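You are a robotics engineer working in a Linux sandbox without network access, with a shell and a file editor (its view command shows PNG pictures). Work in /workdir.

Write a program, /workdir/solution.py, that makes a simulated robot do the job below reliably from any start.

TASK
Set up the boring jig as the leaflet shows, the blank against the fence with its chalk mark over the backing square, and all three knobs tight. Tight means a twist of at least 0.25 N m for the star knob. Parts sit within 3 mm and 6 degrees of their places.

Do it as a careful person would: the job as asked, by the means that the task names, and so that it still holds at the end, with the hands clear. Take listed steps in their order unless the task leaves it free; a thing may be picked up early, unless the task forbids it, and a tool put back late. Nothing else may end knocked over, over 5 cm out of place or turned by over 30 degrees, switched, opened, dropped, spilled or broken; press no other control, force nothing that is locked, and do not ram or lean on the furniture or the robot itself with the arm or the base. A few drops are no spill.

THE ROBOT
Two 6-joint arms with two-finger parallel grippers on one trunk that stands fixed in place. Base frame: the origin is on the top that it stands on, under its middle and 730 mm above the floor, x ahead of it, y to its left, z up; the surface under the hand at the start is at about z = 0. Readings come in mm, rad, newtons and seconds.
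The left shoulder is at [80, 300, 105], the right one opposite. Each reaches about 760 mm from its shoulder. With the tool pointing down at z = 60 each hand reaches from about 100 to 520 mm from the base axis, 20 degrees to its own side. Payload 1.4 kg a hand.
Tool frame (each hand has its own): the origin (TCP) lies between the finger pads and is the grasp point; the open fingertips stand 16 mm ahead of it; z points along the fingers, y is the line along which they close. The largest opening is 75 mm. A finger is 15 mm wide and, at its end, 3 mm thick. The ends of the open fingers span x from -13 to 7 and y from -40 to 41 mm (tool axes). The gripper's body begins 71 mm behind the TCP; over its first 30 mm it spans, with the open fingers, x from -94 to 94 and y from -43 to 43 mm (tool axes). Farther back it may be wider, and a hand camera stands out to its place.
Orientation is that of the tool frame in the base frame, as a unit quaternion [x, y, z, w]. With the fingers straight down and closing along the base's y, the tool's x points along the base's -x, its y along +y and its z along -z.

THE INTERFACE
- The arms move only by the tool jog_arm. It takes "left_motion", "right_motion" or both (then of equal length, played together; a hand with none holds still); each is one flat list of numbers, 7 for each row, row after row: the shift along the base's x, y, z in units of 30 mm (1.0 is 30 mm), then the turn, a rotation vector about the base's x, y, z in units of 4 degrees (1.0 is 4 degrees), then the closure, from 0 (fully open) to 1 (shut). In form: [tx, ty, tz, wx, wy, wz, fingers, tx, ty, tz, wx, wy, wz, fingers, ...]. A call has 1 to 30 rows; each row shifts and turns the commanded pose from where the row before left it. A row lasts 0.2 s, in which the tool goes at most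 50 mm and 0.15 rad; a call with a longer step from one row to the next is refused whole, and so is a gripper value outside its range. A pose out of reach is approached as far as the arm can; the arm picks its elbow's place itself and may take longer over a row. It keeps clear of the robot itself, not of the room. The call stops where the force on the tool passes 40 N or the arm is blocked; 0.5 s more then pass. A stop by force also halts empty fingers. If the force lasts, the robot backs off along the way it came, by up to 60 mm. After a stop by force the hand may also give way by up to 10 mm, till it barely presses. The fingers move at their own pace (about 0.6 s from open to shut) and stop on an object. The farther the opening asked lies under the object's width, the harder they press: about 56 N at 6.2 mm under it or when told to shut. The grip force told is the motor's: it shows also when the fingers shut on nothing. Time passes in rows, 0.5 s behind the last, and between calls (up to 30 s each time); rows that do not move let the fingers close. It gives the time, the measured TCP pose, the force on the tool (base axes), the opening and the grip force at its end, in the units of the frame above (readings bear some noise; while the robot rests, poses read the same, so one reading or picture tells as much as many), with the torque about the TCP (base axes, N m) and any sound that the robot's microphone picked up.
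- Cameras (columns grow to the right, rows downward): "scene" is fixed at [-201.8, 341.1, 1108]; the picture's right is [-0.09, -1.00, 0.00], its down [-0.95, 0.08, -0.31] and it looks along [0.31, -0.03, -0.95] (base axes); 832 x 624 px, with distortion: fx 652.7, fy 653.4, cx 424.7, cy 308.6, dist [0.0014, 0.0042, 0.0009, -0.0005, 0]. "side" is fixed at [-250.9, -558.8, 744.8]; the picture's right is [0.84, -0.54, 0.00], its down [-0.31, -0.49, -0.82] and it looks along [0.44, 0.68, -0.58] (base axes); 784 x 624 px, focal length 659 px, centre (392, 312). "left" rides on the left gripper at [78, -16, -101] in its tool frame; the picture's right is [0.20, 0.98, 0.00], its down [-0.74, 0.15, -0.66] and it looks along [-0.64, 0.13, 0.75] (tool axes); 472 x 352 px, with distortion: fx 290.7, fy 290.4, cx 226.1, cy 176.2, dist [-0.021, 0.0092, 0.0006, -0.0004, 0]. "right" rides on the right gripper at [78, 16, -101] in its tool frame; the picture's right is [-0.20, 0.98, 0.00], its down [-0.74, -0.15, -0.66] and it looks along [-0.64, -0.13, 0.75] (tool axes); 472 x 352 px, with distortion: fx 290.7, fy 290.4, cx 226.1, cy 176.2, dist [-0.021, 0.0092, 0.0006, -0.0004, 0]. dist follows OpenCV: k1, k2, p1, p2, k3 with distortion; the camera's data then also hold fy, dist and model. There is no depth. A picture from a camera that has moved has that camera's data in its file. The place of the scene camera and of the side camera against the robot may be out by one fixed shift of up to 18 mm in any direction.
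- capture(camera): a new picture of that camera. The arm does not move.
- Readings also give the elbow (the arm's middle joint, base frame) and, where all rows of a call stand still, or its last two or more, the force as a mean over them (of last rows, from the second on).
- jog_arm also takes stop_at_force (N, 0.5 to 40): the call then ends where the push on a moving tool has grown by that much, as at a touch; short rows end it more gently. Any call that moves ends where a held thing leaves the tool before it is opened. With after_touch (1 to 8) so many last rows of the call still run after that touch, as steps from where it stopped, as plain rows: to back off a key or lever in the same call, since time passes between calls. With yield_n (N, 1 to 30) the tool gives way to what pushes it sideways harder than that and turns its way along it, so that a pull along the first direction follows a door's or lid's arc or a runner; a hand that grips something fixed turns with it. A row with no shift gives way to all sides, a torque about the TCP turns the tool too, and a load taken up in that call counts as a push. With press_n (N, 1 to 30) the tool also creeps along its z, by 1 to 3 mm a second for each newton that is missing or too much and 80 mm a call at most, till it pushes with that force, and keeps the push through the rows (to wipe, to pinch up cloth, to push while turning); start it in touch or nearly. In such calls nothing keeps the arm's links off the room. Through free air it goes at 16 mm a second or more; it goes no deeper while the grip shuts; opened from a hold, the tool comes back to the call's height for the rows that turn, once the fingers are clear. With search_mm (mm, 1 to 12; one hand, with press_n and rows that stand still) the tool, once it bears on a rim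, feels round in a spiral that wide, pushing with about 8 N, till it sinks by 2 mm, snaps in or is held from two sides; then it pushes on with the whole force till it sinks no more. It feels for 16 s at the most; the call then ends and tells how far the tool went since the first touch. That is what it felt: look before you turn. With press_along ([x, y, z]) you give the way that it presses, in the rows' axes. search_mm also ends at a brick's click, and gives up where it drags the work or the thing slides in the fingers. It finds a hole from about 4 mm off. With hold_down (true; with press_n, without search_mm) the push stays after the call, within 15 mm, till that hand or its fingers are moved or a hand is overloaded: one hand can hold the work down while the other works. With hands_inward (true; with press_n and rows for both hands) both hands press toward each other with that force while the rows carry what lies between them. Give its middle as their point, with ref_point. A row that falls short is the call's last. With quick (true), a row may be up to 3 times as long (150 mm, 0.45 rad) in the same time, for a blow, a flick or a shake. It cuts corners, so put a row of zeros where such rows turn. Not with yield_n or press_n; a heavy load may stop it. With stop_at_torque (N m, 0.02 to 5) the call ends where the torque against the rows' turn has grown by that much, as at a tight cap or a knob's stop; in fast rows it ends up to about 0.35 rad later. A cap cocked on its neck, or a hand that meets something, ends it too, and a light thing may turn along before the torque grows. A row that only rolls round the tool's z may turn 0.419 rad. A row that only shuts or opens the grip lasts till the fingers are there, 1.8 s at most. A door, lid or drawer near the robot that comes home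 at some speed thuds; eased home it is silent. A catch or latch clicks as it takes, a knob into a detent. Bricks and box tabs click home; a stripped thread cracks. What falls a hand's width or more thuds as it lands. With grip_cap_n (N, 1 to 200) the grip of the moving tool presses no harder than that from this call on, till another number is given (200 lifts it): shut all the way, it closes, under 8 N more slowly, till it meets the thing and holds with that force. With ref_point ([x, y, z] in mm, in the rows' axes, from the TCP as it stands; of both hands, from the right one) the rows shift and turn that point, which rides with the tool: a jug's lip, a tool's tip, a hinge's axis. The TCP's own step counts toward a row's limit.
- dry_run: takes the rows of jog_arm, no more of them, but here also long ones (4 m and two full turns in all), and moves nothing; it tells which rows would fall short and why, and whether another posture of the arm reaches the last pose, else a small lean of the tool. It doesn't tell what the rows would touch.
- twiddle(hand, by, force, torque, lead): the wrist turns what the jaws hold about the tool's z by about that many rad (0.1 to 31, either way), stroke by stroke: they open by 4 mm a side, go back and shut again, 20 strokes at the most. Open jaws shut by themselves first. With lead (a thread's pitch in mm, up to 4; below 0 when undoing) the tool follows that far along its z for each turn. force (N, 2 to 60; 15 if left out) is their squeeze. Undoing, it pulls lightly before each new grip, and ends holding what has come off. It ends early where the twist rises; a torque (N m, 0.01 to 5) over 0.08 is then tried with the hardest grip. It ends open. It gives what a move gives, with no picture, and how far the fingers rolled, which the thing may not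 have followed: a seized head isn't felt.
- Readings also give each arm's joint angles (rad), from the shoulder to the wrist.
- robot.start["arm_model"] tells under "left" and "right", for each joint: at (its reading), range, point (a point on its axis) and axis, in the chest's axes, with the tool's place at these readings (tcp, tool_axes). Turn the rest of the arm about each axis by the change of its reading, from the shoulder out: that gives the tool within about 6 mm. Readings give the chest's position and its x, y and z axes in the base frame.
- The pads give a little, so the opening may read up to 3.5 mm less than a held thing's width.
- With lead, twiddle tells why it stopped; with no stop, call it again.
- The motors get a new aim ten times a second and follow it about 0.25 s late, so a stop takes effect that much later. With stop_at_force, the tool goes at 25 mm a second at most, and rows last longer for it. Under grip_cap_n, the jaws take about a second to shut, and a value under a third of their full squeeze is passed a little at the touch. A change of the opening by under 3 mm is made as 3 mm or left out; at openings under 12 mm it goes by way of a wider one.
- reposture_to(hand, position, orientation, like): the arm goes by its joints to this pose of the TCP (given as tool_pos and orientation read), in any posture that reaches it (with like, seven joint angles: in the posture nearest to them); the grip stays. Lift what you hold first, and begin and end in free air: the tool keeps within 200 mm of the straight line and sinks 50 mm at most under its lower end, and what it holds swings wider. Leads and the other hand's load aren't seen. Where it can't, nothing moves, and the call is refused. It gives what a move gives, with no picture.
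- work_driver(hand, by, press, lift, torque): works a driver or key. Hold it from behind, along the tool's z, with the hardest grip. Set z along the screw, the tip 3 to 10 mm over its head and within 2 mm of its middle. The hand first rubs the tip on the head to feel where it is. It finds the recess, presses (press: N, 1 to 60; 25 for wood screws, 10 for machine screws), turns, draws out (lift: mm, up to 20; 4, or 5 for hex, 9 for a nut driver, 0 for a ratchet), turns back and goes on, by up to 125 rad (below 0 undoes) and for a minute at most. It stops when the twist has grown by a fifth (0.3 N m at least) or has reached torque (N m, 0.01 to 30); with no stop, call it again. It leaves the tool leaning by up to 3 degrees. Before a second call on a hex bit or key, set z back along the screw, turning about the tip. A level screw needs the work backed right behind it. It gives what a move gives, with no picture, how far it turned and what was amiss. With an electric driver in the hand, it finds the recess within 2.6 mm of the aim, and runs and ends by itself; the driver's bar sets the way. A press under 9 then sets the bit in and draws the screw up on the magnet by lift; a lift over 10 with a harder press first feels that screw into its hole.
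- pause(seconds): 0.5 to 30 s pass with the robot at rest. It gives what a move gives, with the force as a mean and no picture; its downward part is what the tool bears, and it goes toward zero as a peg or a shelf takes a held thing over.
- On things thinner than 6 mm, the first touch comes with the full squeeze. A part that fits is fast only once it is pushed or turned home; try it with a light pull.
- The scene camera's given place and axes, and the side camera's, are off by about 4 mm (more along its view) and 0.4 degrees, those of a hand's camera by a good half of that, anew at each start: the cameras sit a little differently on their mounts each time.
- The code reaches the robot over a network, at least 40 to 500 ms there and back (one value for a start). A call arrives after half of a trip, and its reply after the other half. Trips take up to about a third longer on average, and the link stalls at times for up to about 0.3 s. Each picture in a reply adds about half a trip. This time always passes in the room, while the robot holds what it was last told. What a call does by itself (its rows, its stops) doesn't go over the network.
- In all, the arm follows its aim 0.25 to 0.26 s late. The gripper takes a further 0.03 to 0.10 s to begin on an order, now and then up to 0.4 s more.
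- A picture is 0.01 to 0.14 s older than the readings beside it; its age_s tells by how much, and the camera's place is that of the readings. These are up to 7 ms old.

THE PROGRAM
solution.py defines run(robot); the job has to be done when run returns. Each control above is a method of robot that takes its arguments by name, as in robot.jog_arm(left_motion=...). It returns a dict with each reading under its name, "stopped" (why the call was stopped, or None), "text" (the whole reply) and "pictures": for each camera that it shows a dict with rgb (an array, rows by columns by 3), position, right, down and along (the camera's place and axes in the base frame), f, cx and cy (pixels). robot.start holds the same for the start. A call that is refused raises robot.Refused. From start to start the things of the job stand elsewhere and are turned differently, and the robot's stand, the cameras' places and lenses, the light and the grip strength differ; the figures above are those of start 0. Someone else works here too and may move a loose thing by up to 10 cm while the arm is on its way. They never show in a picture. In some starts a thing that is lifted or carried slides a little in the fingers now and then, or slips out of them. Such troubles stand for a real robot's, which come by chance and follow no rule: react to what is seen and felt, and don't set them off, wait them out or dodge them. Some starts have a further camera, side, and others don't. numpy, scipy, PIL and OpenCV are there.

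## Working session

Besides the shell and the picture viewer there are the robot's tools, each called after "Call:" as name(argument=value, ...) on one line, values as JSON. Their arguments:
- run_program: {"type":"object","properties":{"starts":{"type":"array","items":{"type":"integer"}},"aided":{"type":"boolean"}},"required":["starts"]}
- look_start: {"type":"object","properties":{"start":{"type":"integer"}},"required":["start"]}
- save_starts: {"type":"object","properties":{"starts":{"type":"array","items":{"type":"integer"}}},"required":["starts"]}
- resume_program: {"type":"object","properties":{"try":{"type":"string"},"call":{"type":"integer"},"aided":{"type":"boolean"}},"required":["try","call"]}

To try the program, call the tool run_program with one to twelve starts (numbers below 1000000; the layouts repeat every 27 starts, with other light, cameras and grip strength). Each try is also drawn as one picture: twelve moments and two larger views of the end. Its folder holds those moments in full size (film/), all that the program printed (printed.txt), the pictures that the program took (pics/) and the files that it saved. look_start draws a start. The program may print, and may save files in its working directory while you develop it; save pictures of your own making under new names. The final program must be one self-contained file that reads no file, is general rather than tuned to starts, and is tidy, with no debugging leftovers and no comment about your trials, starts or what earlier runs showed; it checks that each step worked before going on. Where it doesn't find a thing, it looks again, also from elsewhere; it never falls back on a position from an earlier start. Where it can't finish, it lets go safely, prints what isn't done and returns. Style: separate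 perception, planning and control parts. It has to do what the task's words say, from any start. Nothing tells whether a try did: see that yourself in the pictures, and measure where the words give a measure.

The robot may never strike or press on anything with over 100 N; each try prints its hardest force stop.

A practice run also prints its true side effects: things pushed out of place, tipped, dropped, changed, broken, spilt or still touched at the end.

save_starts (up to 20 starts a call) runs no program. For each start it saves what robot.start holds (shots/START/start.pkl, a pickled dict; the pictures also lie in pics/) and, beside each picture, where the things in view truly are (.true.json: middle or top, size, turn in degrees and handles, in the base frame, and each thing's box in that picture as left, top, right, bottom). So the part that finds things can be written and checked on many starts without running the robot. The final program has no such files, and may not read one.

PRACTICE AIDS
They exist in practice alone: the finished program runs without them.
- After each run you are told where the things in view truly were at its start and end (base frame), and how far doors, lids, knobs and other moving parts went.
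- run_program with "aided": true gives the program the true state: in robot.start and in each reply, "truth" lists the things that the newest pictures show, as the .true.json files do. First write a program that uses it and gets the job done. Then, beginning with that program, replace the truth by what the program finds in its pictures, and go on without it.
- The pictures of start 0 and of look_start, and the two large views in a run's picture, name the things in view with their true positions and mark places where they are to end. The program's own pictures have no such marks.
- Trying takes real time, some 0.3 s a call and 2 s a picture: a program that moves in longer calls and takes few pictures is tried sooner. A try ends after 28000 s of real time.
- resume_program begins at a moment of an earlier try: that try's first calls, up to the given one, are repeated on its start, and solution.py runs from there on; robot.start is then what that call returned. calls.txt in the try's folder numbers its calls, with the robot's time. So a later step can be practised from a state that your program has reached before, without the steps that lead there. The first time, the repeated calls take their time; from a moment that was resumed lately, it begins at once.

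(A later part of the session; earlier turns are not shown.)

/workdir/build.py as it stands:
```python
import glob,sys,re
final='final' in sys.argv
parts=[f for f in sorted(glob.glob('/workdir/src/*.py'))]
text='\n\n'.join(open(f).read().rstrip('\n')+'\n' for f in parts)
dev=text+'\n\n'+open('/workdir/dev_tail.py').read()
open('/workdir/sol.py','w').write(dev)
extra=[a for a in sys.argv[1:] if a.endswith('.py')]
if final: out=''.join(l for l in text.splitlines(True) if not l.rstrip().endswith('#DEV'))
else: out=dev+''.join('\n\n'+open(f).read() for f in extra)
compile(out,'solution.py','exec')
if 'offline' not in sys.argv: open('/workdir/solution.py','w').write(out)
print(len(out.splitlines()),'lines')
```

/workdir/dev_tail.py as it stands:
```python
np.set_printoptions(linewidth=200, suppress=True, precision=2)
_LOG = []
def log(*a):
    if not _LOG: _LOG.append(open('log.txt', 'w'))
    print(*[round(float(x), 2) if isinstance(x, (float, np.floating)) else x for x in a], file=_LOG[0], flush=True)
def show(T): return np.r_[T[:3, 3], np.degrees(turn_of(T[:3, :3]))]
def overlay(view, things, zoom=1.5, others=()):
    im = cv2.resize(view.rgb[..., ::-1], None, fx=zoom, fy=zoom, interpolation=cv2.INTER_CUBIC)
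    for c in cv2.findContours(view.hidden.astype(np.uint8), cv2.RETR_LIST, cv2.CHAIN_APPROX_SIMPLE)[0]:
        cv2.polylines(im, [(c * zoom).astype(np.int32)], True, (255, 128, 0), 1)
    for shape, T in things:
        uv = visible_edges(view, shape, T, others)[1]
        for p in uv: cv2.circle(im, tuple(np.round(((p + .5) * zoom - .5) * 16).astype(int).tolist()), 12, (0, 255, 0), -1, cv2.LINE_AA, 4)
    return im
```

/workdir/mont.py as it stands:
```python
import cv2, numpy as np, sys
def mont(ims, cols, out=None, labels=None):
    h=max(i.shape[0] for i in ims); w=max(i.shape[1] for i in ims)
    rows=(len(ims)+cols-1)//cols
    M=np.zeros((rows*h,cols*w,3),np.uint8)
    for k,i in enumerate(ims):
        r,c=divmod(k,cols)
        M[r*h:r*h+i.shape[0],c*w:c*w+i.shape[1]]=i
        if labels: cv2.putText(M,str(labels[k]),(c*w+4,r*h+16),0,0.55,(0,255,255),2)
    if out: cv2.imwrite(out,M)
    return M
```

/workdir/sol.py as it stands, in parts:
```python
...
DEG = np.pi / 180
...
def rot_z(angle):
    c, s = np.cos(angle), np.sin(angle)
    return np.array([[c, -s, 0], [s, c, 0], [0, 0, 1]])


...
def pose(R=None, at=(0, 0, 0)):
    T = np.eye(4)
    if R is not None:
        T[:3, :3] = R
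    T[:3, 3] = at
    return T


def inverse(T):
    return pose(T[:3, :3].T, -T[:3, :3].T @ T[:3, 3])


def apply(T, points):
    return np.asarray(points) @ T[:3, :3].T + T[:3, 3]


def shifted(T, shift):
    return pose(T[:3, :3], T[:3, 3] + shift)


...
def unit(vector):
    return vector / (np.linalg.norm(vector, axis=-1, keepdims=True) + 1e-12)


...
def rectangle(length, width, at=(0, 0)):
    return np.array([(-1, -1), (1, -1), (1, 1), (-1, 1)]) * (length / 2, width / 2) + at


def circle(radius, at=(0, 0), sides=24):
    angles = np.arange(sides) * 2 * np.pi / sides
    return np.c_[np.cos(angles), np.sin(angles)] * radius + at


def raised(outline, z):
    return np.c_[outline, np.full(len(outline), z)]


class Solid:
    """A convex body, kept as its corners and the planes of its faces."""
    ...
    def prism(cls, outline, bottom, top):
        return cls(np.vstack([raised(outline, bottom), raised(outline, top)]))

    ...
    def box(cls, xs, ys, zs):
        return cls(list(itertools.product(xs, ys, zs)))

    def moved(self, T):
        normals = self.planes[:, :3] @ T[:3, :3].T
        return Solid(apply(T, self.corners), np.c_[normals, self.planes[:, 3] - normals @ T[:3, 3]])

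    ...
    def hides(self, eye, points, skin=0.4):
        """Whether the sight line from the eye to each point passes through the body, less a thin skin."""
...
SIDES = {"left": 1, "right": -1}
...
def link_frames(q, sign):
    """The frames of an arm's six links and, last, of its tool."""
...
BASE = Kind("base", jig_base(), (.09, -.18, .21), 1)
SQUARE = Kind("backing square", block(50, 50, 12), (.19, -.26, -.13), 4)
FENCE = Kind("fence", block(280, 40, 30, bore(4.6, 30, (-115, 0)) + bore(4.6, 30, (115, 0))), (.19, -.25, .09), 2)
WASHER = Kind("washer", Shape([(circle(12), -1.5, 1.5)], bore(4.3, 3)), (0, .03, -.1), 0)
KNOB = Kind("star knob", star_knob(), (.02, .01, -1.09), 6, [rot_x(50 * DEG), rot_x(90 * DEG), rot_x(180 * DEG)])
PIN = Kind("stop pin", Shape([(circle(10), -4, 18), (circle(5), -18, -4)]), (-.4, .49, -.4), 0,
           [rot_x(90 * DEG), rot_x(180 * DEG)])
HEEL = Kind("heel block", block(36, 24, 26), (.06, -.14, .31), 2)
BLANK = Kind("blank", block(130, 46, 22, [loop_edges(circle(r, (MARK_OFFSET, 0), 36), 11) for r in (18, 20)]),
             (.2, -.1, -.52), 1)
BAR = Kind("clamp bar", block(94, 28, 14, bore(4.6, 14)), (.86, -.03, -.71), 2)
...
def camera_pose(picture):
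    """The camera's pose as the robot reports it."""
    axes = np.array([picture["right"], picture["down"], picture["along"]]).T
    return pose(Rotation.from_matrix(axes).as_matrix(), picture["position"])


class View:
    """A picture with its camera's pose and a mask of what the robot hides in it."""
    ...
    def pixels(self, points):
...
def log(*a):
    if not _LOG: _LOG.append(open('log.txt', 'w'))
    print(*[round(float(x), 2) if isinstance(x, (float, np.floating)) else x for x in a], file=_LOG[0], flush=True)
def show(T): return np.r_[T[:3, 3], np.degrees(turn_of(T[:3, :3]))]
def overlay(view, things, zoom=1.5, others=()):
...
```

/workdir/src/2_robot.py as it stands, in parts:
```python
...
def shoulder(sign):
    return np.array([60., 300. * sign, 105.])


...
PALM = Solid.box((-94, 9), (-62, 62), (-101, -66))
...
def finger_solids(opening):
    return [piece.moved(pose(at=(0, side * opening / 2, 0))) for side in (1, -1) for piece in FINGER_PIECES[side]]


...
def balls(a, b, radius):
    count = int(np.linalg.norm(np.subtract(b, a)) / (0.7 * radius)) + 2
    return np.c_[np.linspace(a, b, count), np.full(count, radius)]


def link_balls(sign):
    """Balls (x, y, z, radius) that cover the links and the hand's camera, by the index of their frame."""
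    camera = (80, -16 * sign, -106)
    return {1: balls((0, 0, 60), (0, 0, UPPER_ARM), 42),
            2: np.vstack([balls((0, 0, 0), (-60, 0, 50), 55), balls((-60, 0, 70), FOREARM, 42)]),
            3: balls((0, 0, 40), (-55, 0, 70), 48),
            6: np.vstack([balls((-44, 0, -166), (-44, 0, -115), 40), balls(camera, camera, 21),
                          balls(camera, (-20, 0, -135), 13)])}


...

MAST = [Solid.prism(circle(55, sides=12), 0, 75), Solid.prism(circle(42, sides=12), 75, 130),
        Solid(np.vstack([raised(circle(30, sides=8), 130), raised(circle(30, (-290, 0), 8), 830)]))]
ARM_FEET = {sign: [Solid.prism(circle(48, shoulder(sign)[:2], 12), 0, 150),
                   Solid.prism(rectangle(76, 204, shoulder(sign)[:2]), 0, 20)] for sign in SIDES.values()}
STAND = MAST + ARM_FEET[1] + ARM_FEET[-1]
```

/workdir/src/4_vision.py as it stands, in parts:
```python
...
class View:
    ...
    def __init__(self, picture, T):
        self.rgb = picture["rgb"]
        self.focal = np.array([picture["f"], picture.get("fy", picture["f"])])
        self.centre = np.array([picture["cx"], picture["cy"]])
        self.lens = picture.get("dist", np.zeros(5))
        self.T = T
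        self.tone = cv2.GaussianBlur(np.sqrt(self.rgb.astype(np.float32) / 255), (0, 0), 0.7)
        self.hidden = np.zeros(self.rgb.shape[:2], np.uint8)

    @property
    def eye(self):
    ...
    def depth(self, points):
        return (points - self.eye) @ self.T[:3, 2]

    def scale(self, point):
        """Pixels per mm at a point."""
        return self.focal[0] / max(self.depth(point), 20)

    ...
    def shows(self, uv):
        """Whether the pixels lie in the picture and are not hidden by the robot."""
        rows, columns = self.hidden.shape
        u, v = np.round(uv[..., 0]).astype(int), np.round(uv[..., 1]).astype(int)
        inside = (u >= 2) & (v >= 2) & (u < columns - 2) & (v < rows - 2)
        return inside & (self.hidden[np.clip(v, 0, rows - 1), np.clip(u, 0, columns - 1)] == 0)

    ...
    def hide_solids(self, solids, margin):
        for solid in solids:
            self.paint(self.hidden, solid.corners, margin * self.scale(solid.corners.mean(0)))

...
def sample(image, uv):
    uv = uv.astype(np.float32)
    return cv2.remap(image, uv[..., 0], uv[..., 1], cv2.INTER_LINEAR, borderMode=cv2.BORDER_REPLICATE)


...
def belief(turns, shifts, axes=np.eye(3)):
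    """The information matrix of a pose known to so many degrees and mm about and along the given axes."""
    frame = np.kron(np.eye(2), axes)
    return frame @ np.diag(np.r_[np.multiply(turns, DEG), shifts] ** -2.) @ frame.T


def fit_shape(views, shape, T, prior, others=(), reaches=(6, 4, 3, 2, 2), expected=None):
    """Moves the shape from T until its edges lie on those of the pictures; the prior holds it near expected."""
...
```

View /workdir/v/a.png

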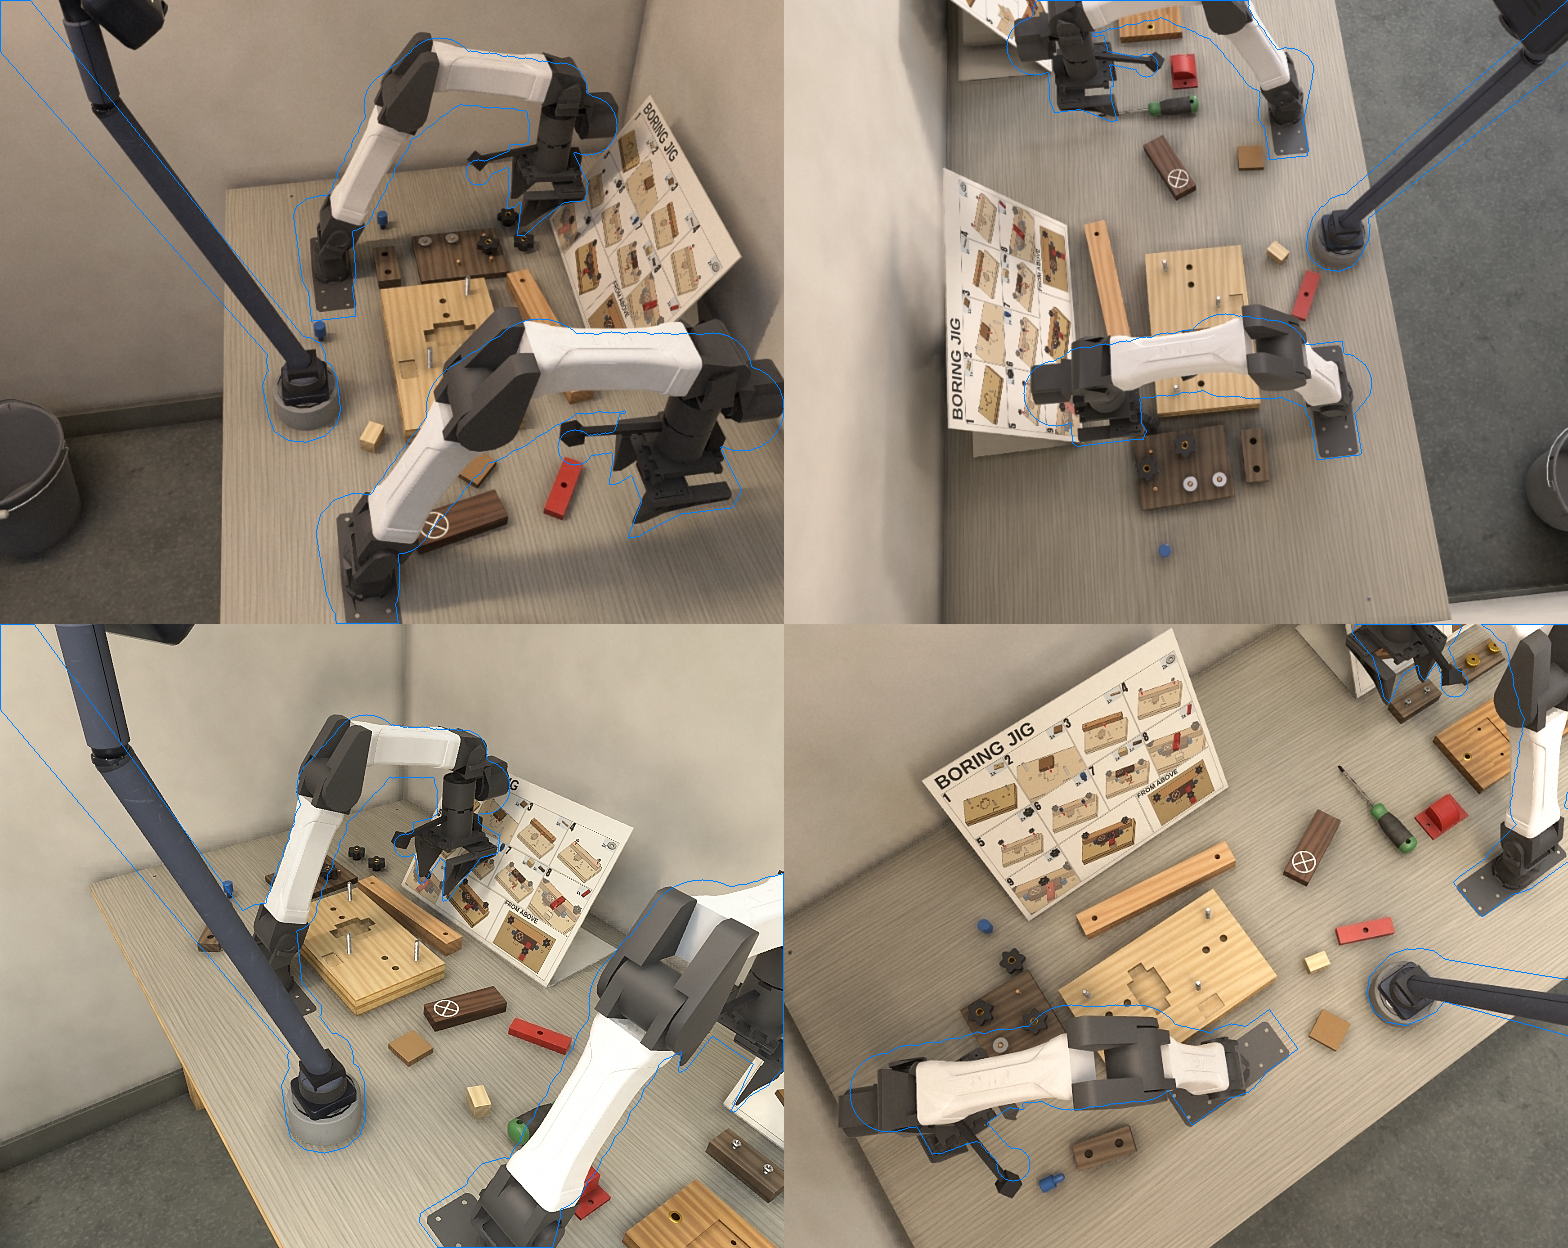

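```bash
cd /workdir && cat > t_tri.py <<'E'
from sol import *
import pickle
def V(s,cam):
    d=pickle.load(open('shots/%d/start.pkl'%s,'rb')); p=d['pictures'][cam]; return d,View(p,camera_pose(p))
A=[V(20,'scene'),V(6,'scene'),V(0,'side'),V(26,'scene')]
def tri(obs): 
    r=least_squares(lambda x:np.concatenate([A[i][1].pixels(x)-uv for i,uv in obs]),[0,0,300.]); return r.x,r.fun
print('knee',tri([(0,(103,105)),(1,(1533-784,52)),(2,(108,134))]))
print('foot',tri([(0,(300,358)),(1,(1352-784,222)),(2,(317,1062-624)),(3,(1420-784,988-624))]))
print('head',tri([(0,(135,15)),(1,(1555-784,15))]))
obs=[(0,'left',(476,160)),(0,'right',(571,433)),(1,'right',(1155-784,62)),(3,'left',(1008-784,1183-624)),(2,'left',(402,838-624))]
def f(x):
    return np.concatenate([A[i][1].pixels(apply(link_frames(np.delete(A[i][0][s+'_joint angles'],2),SIDES[s])[6],x*[1,SIDES[s],1]))-uv for i,s,uv in obs])
r=least_squares(f,[80,-16,-100.]); print(r.x,r.fun)
from mont import mont
mont([cv2.resize(cv2.imread('shots/%d/pics/000_%s.png'%(s,c)),(600,450)) for s,c in ((1,'scene'),(2,'scene'),(5,'scene'),(8,'scene'),(11,'scene'),(36,'scene'))],3,'v/a.png')
E
python3 t_tri.py
cat > t_dim.py <<'E'
from sol import *
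import sol,pickle,json,glob
from mont import mont
C=pickle.load(open('runs/006_start12/caps.pkl','rb'))
tr={}
for f in glob.glob('shots/12/pics/*.true.json'):
    for t in json.load(open(f))['things'] if 'things' in json.load(open(f)) else json.load(open(f)): tr[(t['name'],tuple(t['centre']))]=t
for t in tr.values(): print(t['name'],t['centre'],t['yaw'],t['tilt'])
print(json.load(open(f)).keys())
E
python3 t_dim.py
```

```text
knee (array([-161.51,   -0.9 ,  555.89]), array([-4.3 ,  1.03, -3.67,  1.91,  0.66, -1.72]))
foot (array([ -4.93,   7.92, 113.75]), array([-7.14,  2.53, -4.95,  0.84, -2.68, -1.75, -2.31, -4.91]))
head (array([-122.39,   20.87,  650.34]), array([-19.21,  -6.26, -21.65,   5.34]))
[  91.75  -15.35 -128.42] [-4.41  0.36 -2.94  4.38 -3.47 -6.16  4.21 -9.3  -2.63 -3.59]
backing square [104.0, 86.0, 6.0] 21.0 0
beech fence [423.0, 250.0, 15.0] -90.0 0
washer [335.0, 527.0, 25.0] -90.0 0
stop pin [481.0, 288.0, 18.0] 86.0 0
washer [285.0, 527.0, 25.0] -90.0 0
stop pin [281.0, 604.0, 18.0] 111.0 0
opener blank [174.0, -65.0, 11.0] -14.0 0
heel block [366.0, -25.0, 13.0] -144.0 0
clamp bar [313.0, -133.0, 7.0] -100.0 0
star knob [484.0, 522.0, 12.0] 124.0 0
star knob [464.0, 446.0, 12.0] -141.0 0
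star knob [289.0, 468.0, 27.0] -113.0 0
cross screwdriver [338.0, -225.0, 15.0] 0.0 0
stop holder [208.0, 485.0, 10.0] -90.0 0
screw block [463.0, -420.0, 11.0] -90.0 0
cast opener [258.0, -315.0, 17.0] 0.0 0
dict_keys(['time_s', 'things'])
```

View /workdir/v/a.png

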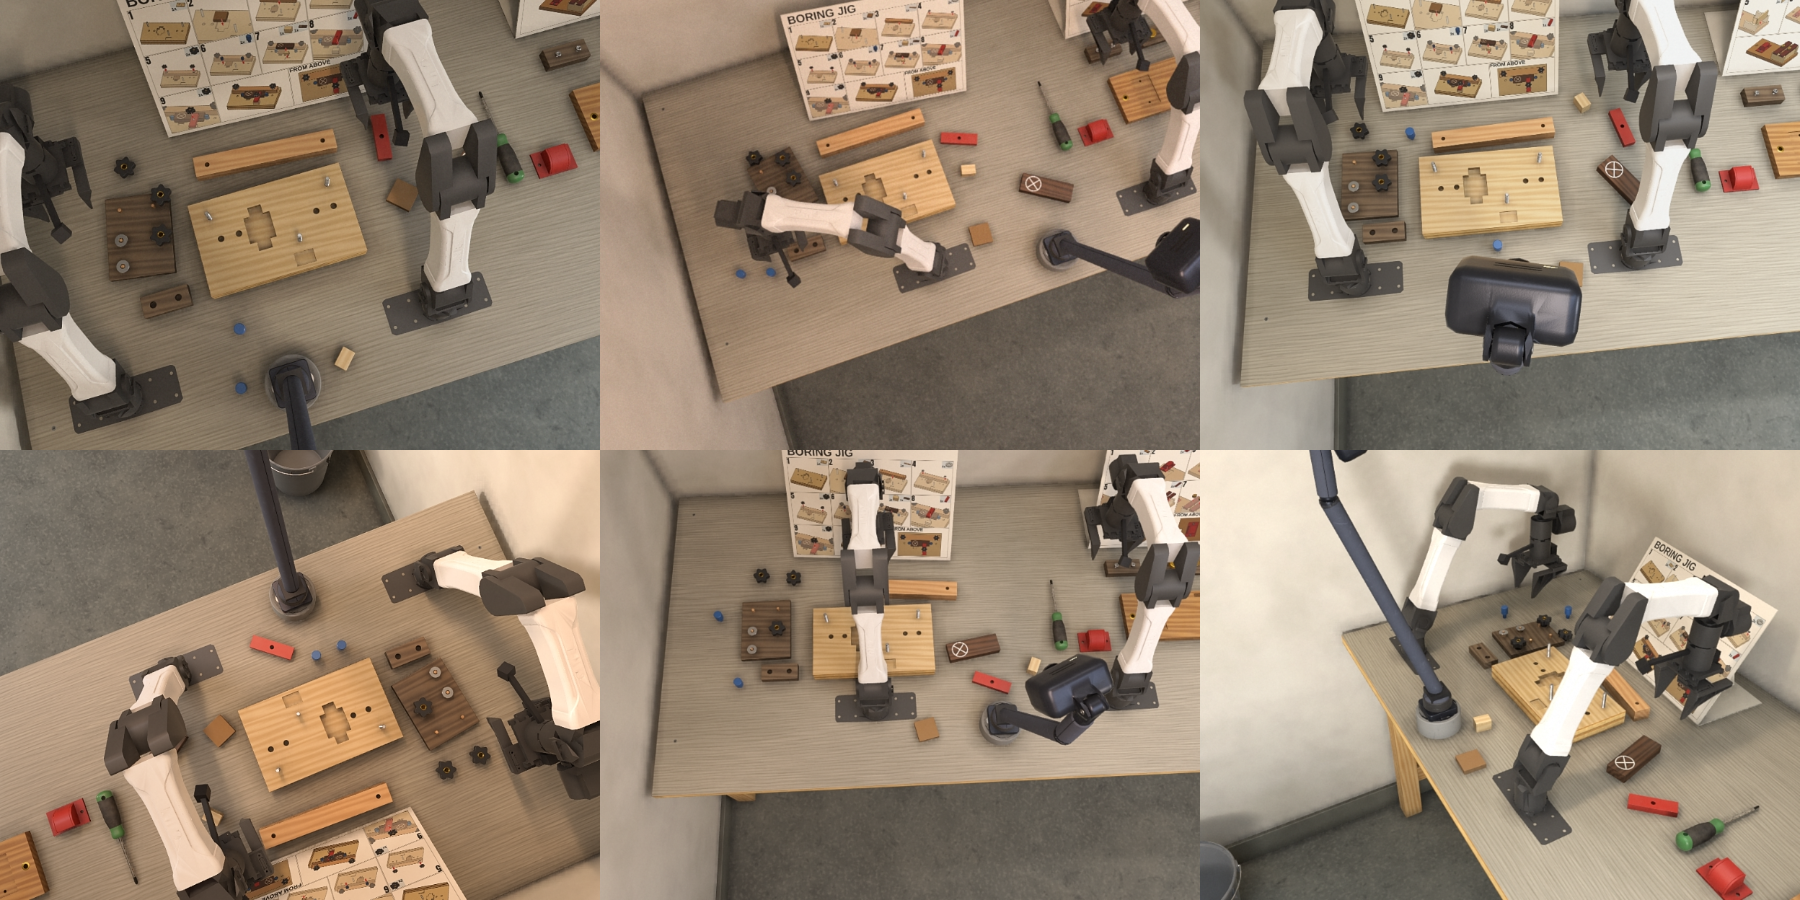

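```bash
cd /workdir && python3 - <<'E'
import re
s=open('src/2_robot.py').read()
s=s.replace('''    camera = (80, -16 * sign, -106)
''','''    camera = (88, -16 * sign, -120)
''').replace('balls(camera, camera, 21)','balls(camera, camera, 26)').replace("balls(camera, (-20, 0, -135), 13)","balls(camera, (-20, 0, -130), 14)")
s=s.replace('''MAST = [Solid.prism(circle(55, sides=12), 0, 75), Solid.prism(circle(42, sides=12), 75, 130),
        Solid(np.vstack([raised(circle(30, sides=8), 130), raised(circle(30, (-290, 0), 8), 830)]))]
''','''MAST = [Solid.prism(circle(53, sides=12), 0, 60), Solid.prism(circle(42, sides=12), 60, 115),
        Solid(np.vstack([raised(circle(26, (-5, 0), 8), 115), raised(circle(26, (-162, 0), 8), 556)])),
        Solid.prism(circle(26, (-162, 0), 8), 556, 700), Solid.box((-165, -85), (-68, 68), (640, 735))]
''')
s=s.replace("Solid.prism(rectangle(76, 204, shoulder(sign)[:2]), 0, 20)","Solid.prism(rectangle(76, 204, shoulder(sign)[:2]), 0, 8)").replace("circle(48, shoulder","circle(45, shoulder")
open('src/2_robot.py','w').write(s)
s=open('src/4_vision.py').read()
s=s.replace('''        self.hidden = np.zeros(self.rgb.shape[:2], np.uint8)
''','''        self.hidden = np.zeros(self.rgb.shape[:2], np.uint8)
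        self.bench_colour = np.zeros(3)
''')
open('src/4_vision.py','w').write(s)
E
cat > src/5_search.py <<'E'
# ======================================================================================
# Perception: finding things
# ======================================================================================

def log_colour(tone):
    """Log red/green, log blue/green and log brightness of square-root encoded pixels."""
    level = np.log(tone ** 2 * 255 + 4)
    return np.stack([level[..., 0] - level[..., 1], level[..., 2] - level[..., 1], level[..., 1]], -1)


def likeness(colours, colour):
    """From 0 to 1: how well bench-relative colours agree with a kind's colour, lit or shaded."""
    hue = np.array(colour[:2])
    strength = np.linalg.norm(hue)
    along = hue / max(strength, 1e-6) if strength else np.array([1., 0.])
    off = colours[..., :2] - hue
    darker = colours[..., 2] - colour[2]
    spread = (((off @ along) / (0.035 + 0.3 * strength)) ** 2
              + ((off @ (-along[1], along[0])) / (0.035 + 0.15 * strength)) ** 2
              + (darker / np.where(darker < 0, 0.45, 0.3)) ** 2)
    return 1 / (1 + (spread / 5) ** 2)


def bench_colour(view, covered):
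    """The colour of the bench top where the given solids leave it bare, or None if too little of it shows."""
    grid = np.stack(np.meshgrid(np.arange(0, 500, 8.), np.arange(-800, 800, 8.), [0.]), -1).reshape(-1, 3)
    grid = grid[view.shows(view.pixels(grid)) & (view.depth(grid) > 50)]
    for solid in covered:
        grid = grid[~solid.hides(view.eye, grid, skin=-8)]
    if len(grid) < 150:
        return None
    colours = log_colour(sample(cv2.blur(view.tone, (5, 5)), view.pixels(grid)[:, None])[:, 0])
    middle = np.median(colours, axis=0)
    for width in (0.1, 0.05, 0.03):
        near = np.linalg.norm((colours - middle) * (1, 1, 0.07), axis=1) < width
        middle = np.median(colours[near], axis=0) if near.any() else middle
    return middle


class Overhead:
    """A part of a picture redrawn on a level plane, where a thing's top keeps its shape wherever it lies."""

    def __init__(self, view, centre, extent, z, cell):
        self.view, self.z, self.cell = view, z, cell
        counts = np.ceil(np.broadcast_to(extent, 2) / cell).astype(int)
        self.corner = np.asarray(centre[:2]) - counts * cell
        xs, ys = (self.corner[k] + cell * np.arange(2 * counts[k] + 1) for k in (0, 1))
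        points = np.stack(np.meshgrid(xs, ys, [z]), -1)[:, :, 0]
        uv = view.pixels(points)
        blur = 0.4 * cell * view.scale(np.r_[centre[:2], z])
        self.shown = view.shows(uv) & (view.depth(points) > 20)
        self.tone = sample(cv2.GaussianBlur(view.tone, (0, 0), blur) if blur > 0.6 else view.tone, uv)

    def cells(self, points):
        """Where the sight lines to the points cross the plane, in cells."""
        rays = points - self.view.eye
        crossing = self.view.eye[:2] + rays[:, :2] * (self.z - self.view.eye[2]) / np.minimum(rays[:, 2:], -5)
        return (crossing - self.corner) / self.cell

    def features(self, colour):
        """Three layers: likeness to the colour, and the direction of edges as a doubled angle."""
        gx, gy = cv2.Sobel(self.tone, -1, 1, 0) / 4, cv2.Sobel(self.tone, -1, 0, 1) / 4
        energy = (gx * gx + gy * gy).sum(2) + 0.04 ** 2
        alike = likeness(log_colour(self.tone) - self.view.bench_colour, colour)
        layers = np.dstack([alike - 0.5, (gx * gx - gy * gy).sum(2) / energy, 2 * (gx * gy).sum(2) / energy])
        return cv2.GaussianBlur((layers * self.shown[..., None]).astype(np.float32), (0, 0), 0.7)

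    def template(self, shape, T):
        """What the shape at T should give in the feature layers, and the cell of the template's corner."""
        spread = self.cells(apply(T, shape.corners))
        low = np.floor(spread.min(0)).astype(int) - 5
        size = np.ceil(spread.max(0)).astype(int) + 6 - low
        inside = np.zeros(size[::-1], np.uint8)
        for solid in shape.solids:
            outline = np.round((self.cells(apply(T, solid.corners)) - low) * 8).astype(np.int32)
            cv2.fillConvexPoly(inside, cv2.convexHull(outline), 1, shift=3)
        core = cv2.erode(inside, np.ones((3, 3), np.uint8))
        ring = cv2.dilate(inside, np.ones((7, 7), np.uint8)) - inside
        layers = np.zeros((*inside.shape, 3), np.float32)
        layers[..., 0] = core / max(core.sum(), 1) - ring / ring.sum()
        eye = apply(inverse(T), self.view.eye)
        edges = shape.edges(eye)[::max(1, int(self.cell / 1.5))]
        for solid in shape.solids:
            edges = edges[~solid.hides(eye, edges[:, :3])]
        at = self.cells(apply(T, edges[:, :3]))
        dx, dy = unit(self.cells(apply(T, edges[:, :3] + 0.2 * edges[:, 3:])) - at).T
        u, v = np.round(at - low).astype(int).T
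        np.add.at(layers[..., 1:], (v, u), np.c_[dy * dy - dx * dx, -2 * dx * dy] / len(edges))
        return layers, low


def search_cell(kind):
    """The cell size of an overhead picture that suits the kind."""
    length, width = np.sort(np.ptp(kind.shape.corners, axis=0))[:0:-1]
    return float(np.clip(np.sqrt(length * width) / 22, 1.3, 8))


def resting_poses(kind, rest, at, floor=0., yaws=None):
    """The poses of a kind in one of its rests at a place, in steps of yaw that a search can tell apart."""
    R, height = rest
    upright = abs(R[2, 2]) > 0.99
    step = min(1.6 * search_cell(kind) / kind.shape.radius, 20 * DEG)
    if upright and not kind.folds:
        yaws = [0.]
    elif yaws is None:
        span = 2 * np.pi / (kind.folds if upright else 1)
        yaws = np.linspace(0, span, int(span / step) + 1, endpoint=False)
    else:
        yaws = np.linspace(*yaws, int((yaws[1] - yaws[0]) / step) + 2)
    spins = [0.] if upright or kind.folds < 6 else [0., np.pi / kind.folds]
    return [pose(rot_z(yaw) @ R @ rot_z(spin), (*at[:2], floor + height)) for yaw in yaws for spin in spins]


def match_maps(view, kind, poses, radius):
    """For each pose, how well the kind matches the picture when slid by whole cells up to the radius."""
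    shape, first = kind.shape, poses[0]
    top = apply(first, shape.corners)[:, 2].max()
    z = top if abs(first[2, 2]) > 0.99 else first[2, 3]
    z = first[2, 3] if kind is BASE else z
    cell = search_cell(kind)
    slide = np.ceil(np.broadcast_to(radius, 2) / cell).astype(int)
    slant = np.linalg.norm(first[:2, 3] - view.eye[:2]) / max(view.eye[2] - top, 30)
    border = shape.radius + 1.5 * top * slant + 8 * cell
    plane = Overhead(view, first[:3, 3], slide * cell + border, z, cell)
    features = cv2.copyMakeBorder(plane.features(kind.colour), *[40] * 4, cv2.BORDER_CONSTANT)
    maps = []
    for T in poses:
        template, low = plane.template(shape, T)
        (u0, v0), (u1, v1) = low + 40 - slide, low + 40 + slide + template.shape[1::-1]
        if min(u0, v0) < 0 or u1 > features.shape[1] or v1 > features.shape[0]:
            maps.append(np.zeros(2 * slide[::-1] + 1, np.float32))
        else:
            maps.append(cv2.matchTemplate(features[v0:v1, u0:u1], template, cv2.TM_CCORR))
    return np.array(maps), cell, slide


def best_matches(view, kind, poses, radius, count=1):
    """The best slid poses with their scores, apart from one another."""
    maps, cell, slide = match_maps(view, kind, poses, radius)
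    which, scores = maps.argmax(0), maps.max(0)
    found = []
    for _ in range(count):
        v, u = np.unravel_index(scores.argmax(), scores.shape)
        found.append((float(scores[v, u]), shifted(poses[which[v, u]], np.r_[((u, v) - slide) * cell, 0])))
        cv2.circle(scores, (int(u), int(v)), int(0.8 * kind.shape.radius / cell), -1., -1)
    return found
E
python3 build.py offline
cat > t_dim.py <<'E'
from sol import *
import sol,pickle,json,glob,time
from mont import mont
C=pickle.load(open('runs/006_start12/caps.pkl','rb'))
P=dict(blank=(BLANK,174,-65,0),heel=(HEEL,366,-25,0),bar=(BAR,313,-133,0),square=(SQUARE,104,86,0),fence=(FENCE,423,250,0),knob=(KNOB,464,446,0),pegknob=(KNOB,289,468,15),washer=(WASHER,285,527,23),pin=(PIN,281,604,0))
ims=[];out=[]
for c in C[12:]:
    if c['tag'] not in P: continue
    k,x,y,fl=P[c['tag']]; v=View(c,camera_pose(c)); v.hide_solids([s.moved(c['T']) for s in finger_solids(c['opening'])+[PALM]],2.5)
    v.bench_colour=bench_colour(v,[]); t=time.time()
    sc,T=best_matches(v,k,resting_poses(k,k.rests[0],(x,y),fl),35)[0]
    sc,T=best_matches(v,k,resting_poses(k,k.rests[0],T[:3,3],fl),10)[0]; t1=time.time()
    f=fit_shape([v],k.shape,T,belief((4,4,30),(30,30,15)),reaches=(8,6,4,3,2,2))
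    print(c['tag'],v.bench_colour,round(sc,2),round(f.support,2),f.count,show(f.T),round(t1-t,2),round(time.time()-t1,2))
    out.append((c['tag'],v,f.T))
    im=overlay(v,[(k.shape,f.T)],3); u=(v.pixels(f.T[:3,3])*3).astype(int); r=int(min(k.shape.radius,60)*v.scale(f.T[:3,3])*3.6)
    im=cv2.copyMakeBorder(im,*[600]*4,cv2.BORDER_CONSTANT); u+=600
    ims.append(cv2.resize(im[u[1]-r:u[1]+r,u[0]-r:u[0]+r],(270,270),interpolation=cv2.INTER_AREA))
mont(ims,7,'v/a.png'); pickle.dump(out,open('dim.pkl','wb'))
E
python3 t_dim.py
```

```text
699 lines
blank [ 0.1  -0.16  5.07] 0.78 0.58 371 [164.83 -42.56  10.97   6.11   0.59 -10.59] 0.21 0.01
blank [ 0.1  -0.15  5.14] 1.1 0.74 467 [164.28 -38.85   9.23   5.65  -1.48 -11.22] 0.2 0.01
blank [ 0.1  -0.16  5.08] 0.76 0.58 351 [161.77 -37.6   11.01   5.98  -0.23 -10.84] 0.2 0.01
heel [ 0.11 -0.17  5.1 ] 0.87 0.69 172 [365.64  -7.91  13.5    1.73  -5.7   38.16] 0.11 0.01
heel [ 0.11 -0.17  5.11] 0.95 0.68 174 [366.78  -3.47  12.88   0.31  -6.74  37.49] 0.11 0.01
heel [ 0.11 -0.17  5.09] 0.85 0.67 172 [364.85  -2.49  14.     3.41  -3.34  38.72] 0.12 0.01
bar [ 0.1  -0.16  5.04] 1.44 0.71 282 [ 311.98 -121.06    3.32   -5.36    1.51  172.55] 0.12 0.01
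bar [ 0.11 -0.16  5.07] 1.49 0.76 298 [ 313.06 -117.62    3.57   -6.35   -5.35  172.24] 0.12 0.01
bar [ 0.1  -0.15  5.16] 1.25 0.73 251 [ 312.12 -115.6     4.06   -5.55   -7.14  172.26] 0.12 0.01
square [ 0.14 -0.16  4.81] 1.11 0.72 223 [106.07  87.53   3.42   0.06   2.38  19.21] 0.05 0.01
square [ 0.14 -0.17  5.09] 1.09 0.73 188 [105.59  89.26   3.8   -0.66   1.34  19.25] 0.05 0.01
square [ 0.14 -0.16  4.71] 0.99 0.45 223 [104.45  90.75   1.41   3.38 -14.57  19.12] 0.04 0.01
fence [ 0.14 -0.18  5.11] 0.46 0.71 345 [430.1  225.17   4.73  -8.25  -6.36  88.52] 0.17 0.01
fence [ 0.14 -0.18  5.02] 0.78 0.77 459 [424.59 251.96  10.92   0.1    1.35  88.82] 0.17 0.01
fence [ 0.18 -0.21  4.57] 0.82 0.69 598 [422.23 251.27  12.3    0.03   1.24  88.83] 0.18 0.02
knob [ 0.17 -0.2   4.69] 1.0 0.68 229 [466.47 447.58   8.04  -0.71  -0.06  37.94] 0.04 0.01
knob [ 0.18 -0.21  4.93] 0.64 0.71 234 [463.9  447.11   8.94  -0.23   0.19  37.88] 0.04 0.01
knob [ 0.17 -0.21  4.96] 0.5 0.7 240 [462.56 445.03   9.13   0.27   0.35  37.89] 0.04 0.01
pegknob [ 0.18 -0.22  4.86] 0.72 0.59 228 [290.79 467.36  23.34  -0.44  -0.52   6.05] 0.04 0.01
pegknob [ 0.17 -0.22  4.83] 0.63 0.53 231 [288.92 466.09  24.17  -0.24  -0.61   5.68] 0.04 0.01
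pegknob [ 0.17 -0.21  4.93] 0.58 0.57 235 [288.94 462.99  25.35  -0.29   0.02   5.67] 0.04 0.01
washer [ 0.17 -0.22  4.96] 0.66 0.71 75 [286.18 527.26  23.78   1.    -0.18   1.25] 0.01 0.01
washer [ 0.17 -0.22  4.79] 1.38 0.65 104 [284.54 526.19  24.4    1.14  -0.12   0.02] 0.01 0.01
washer [ 0.16 -0.21  4.98] 1.11 0.59 92 [283.81 524.53  25.37   0.49   0.84  -0.35] 0.01 0.01
pin [ 0.17 -0.21  4.68] 1.5 0.69 110 [284.13 604.06  15.07   0.1   -3.07   0.61] 0.01 0.01
pin [ 0.17 -0.21  4.77] 1.47 0.65 108 [281.46 602.43  16.48   0.71  -1.71   8.35] 0.01 0.01
pin [ 0.17 -0.21  4.94] 1.38 0.68 110 [280.04 601.21  16.18   1.77   1.17  -3.2 ] 0.01 0.01
```

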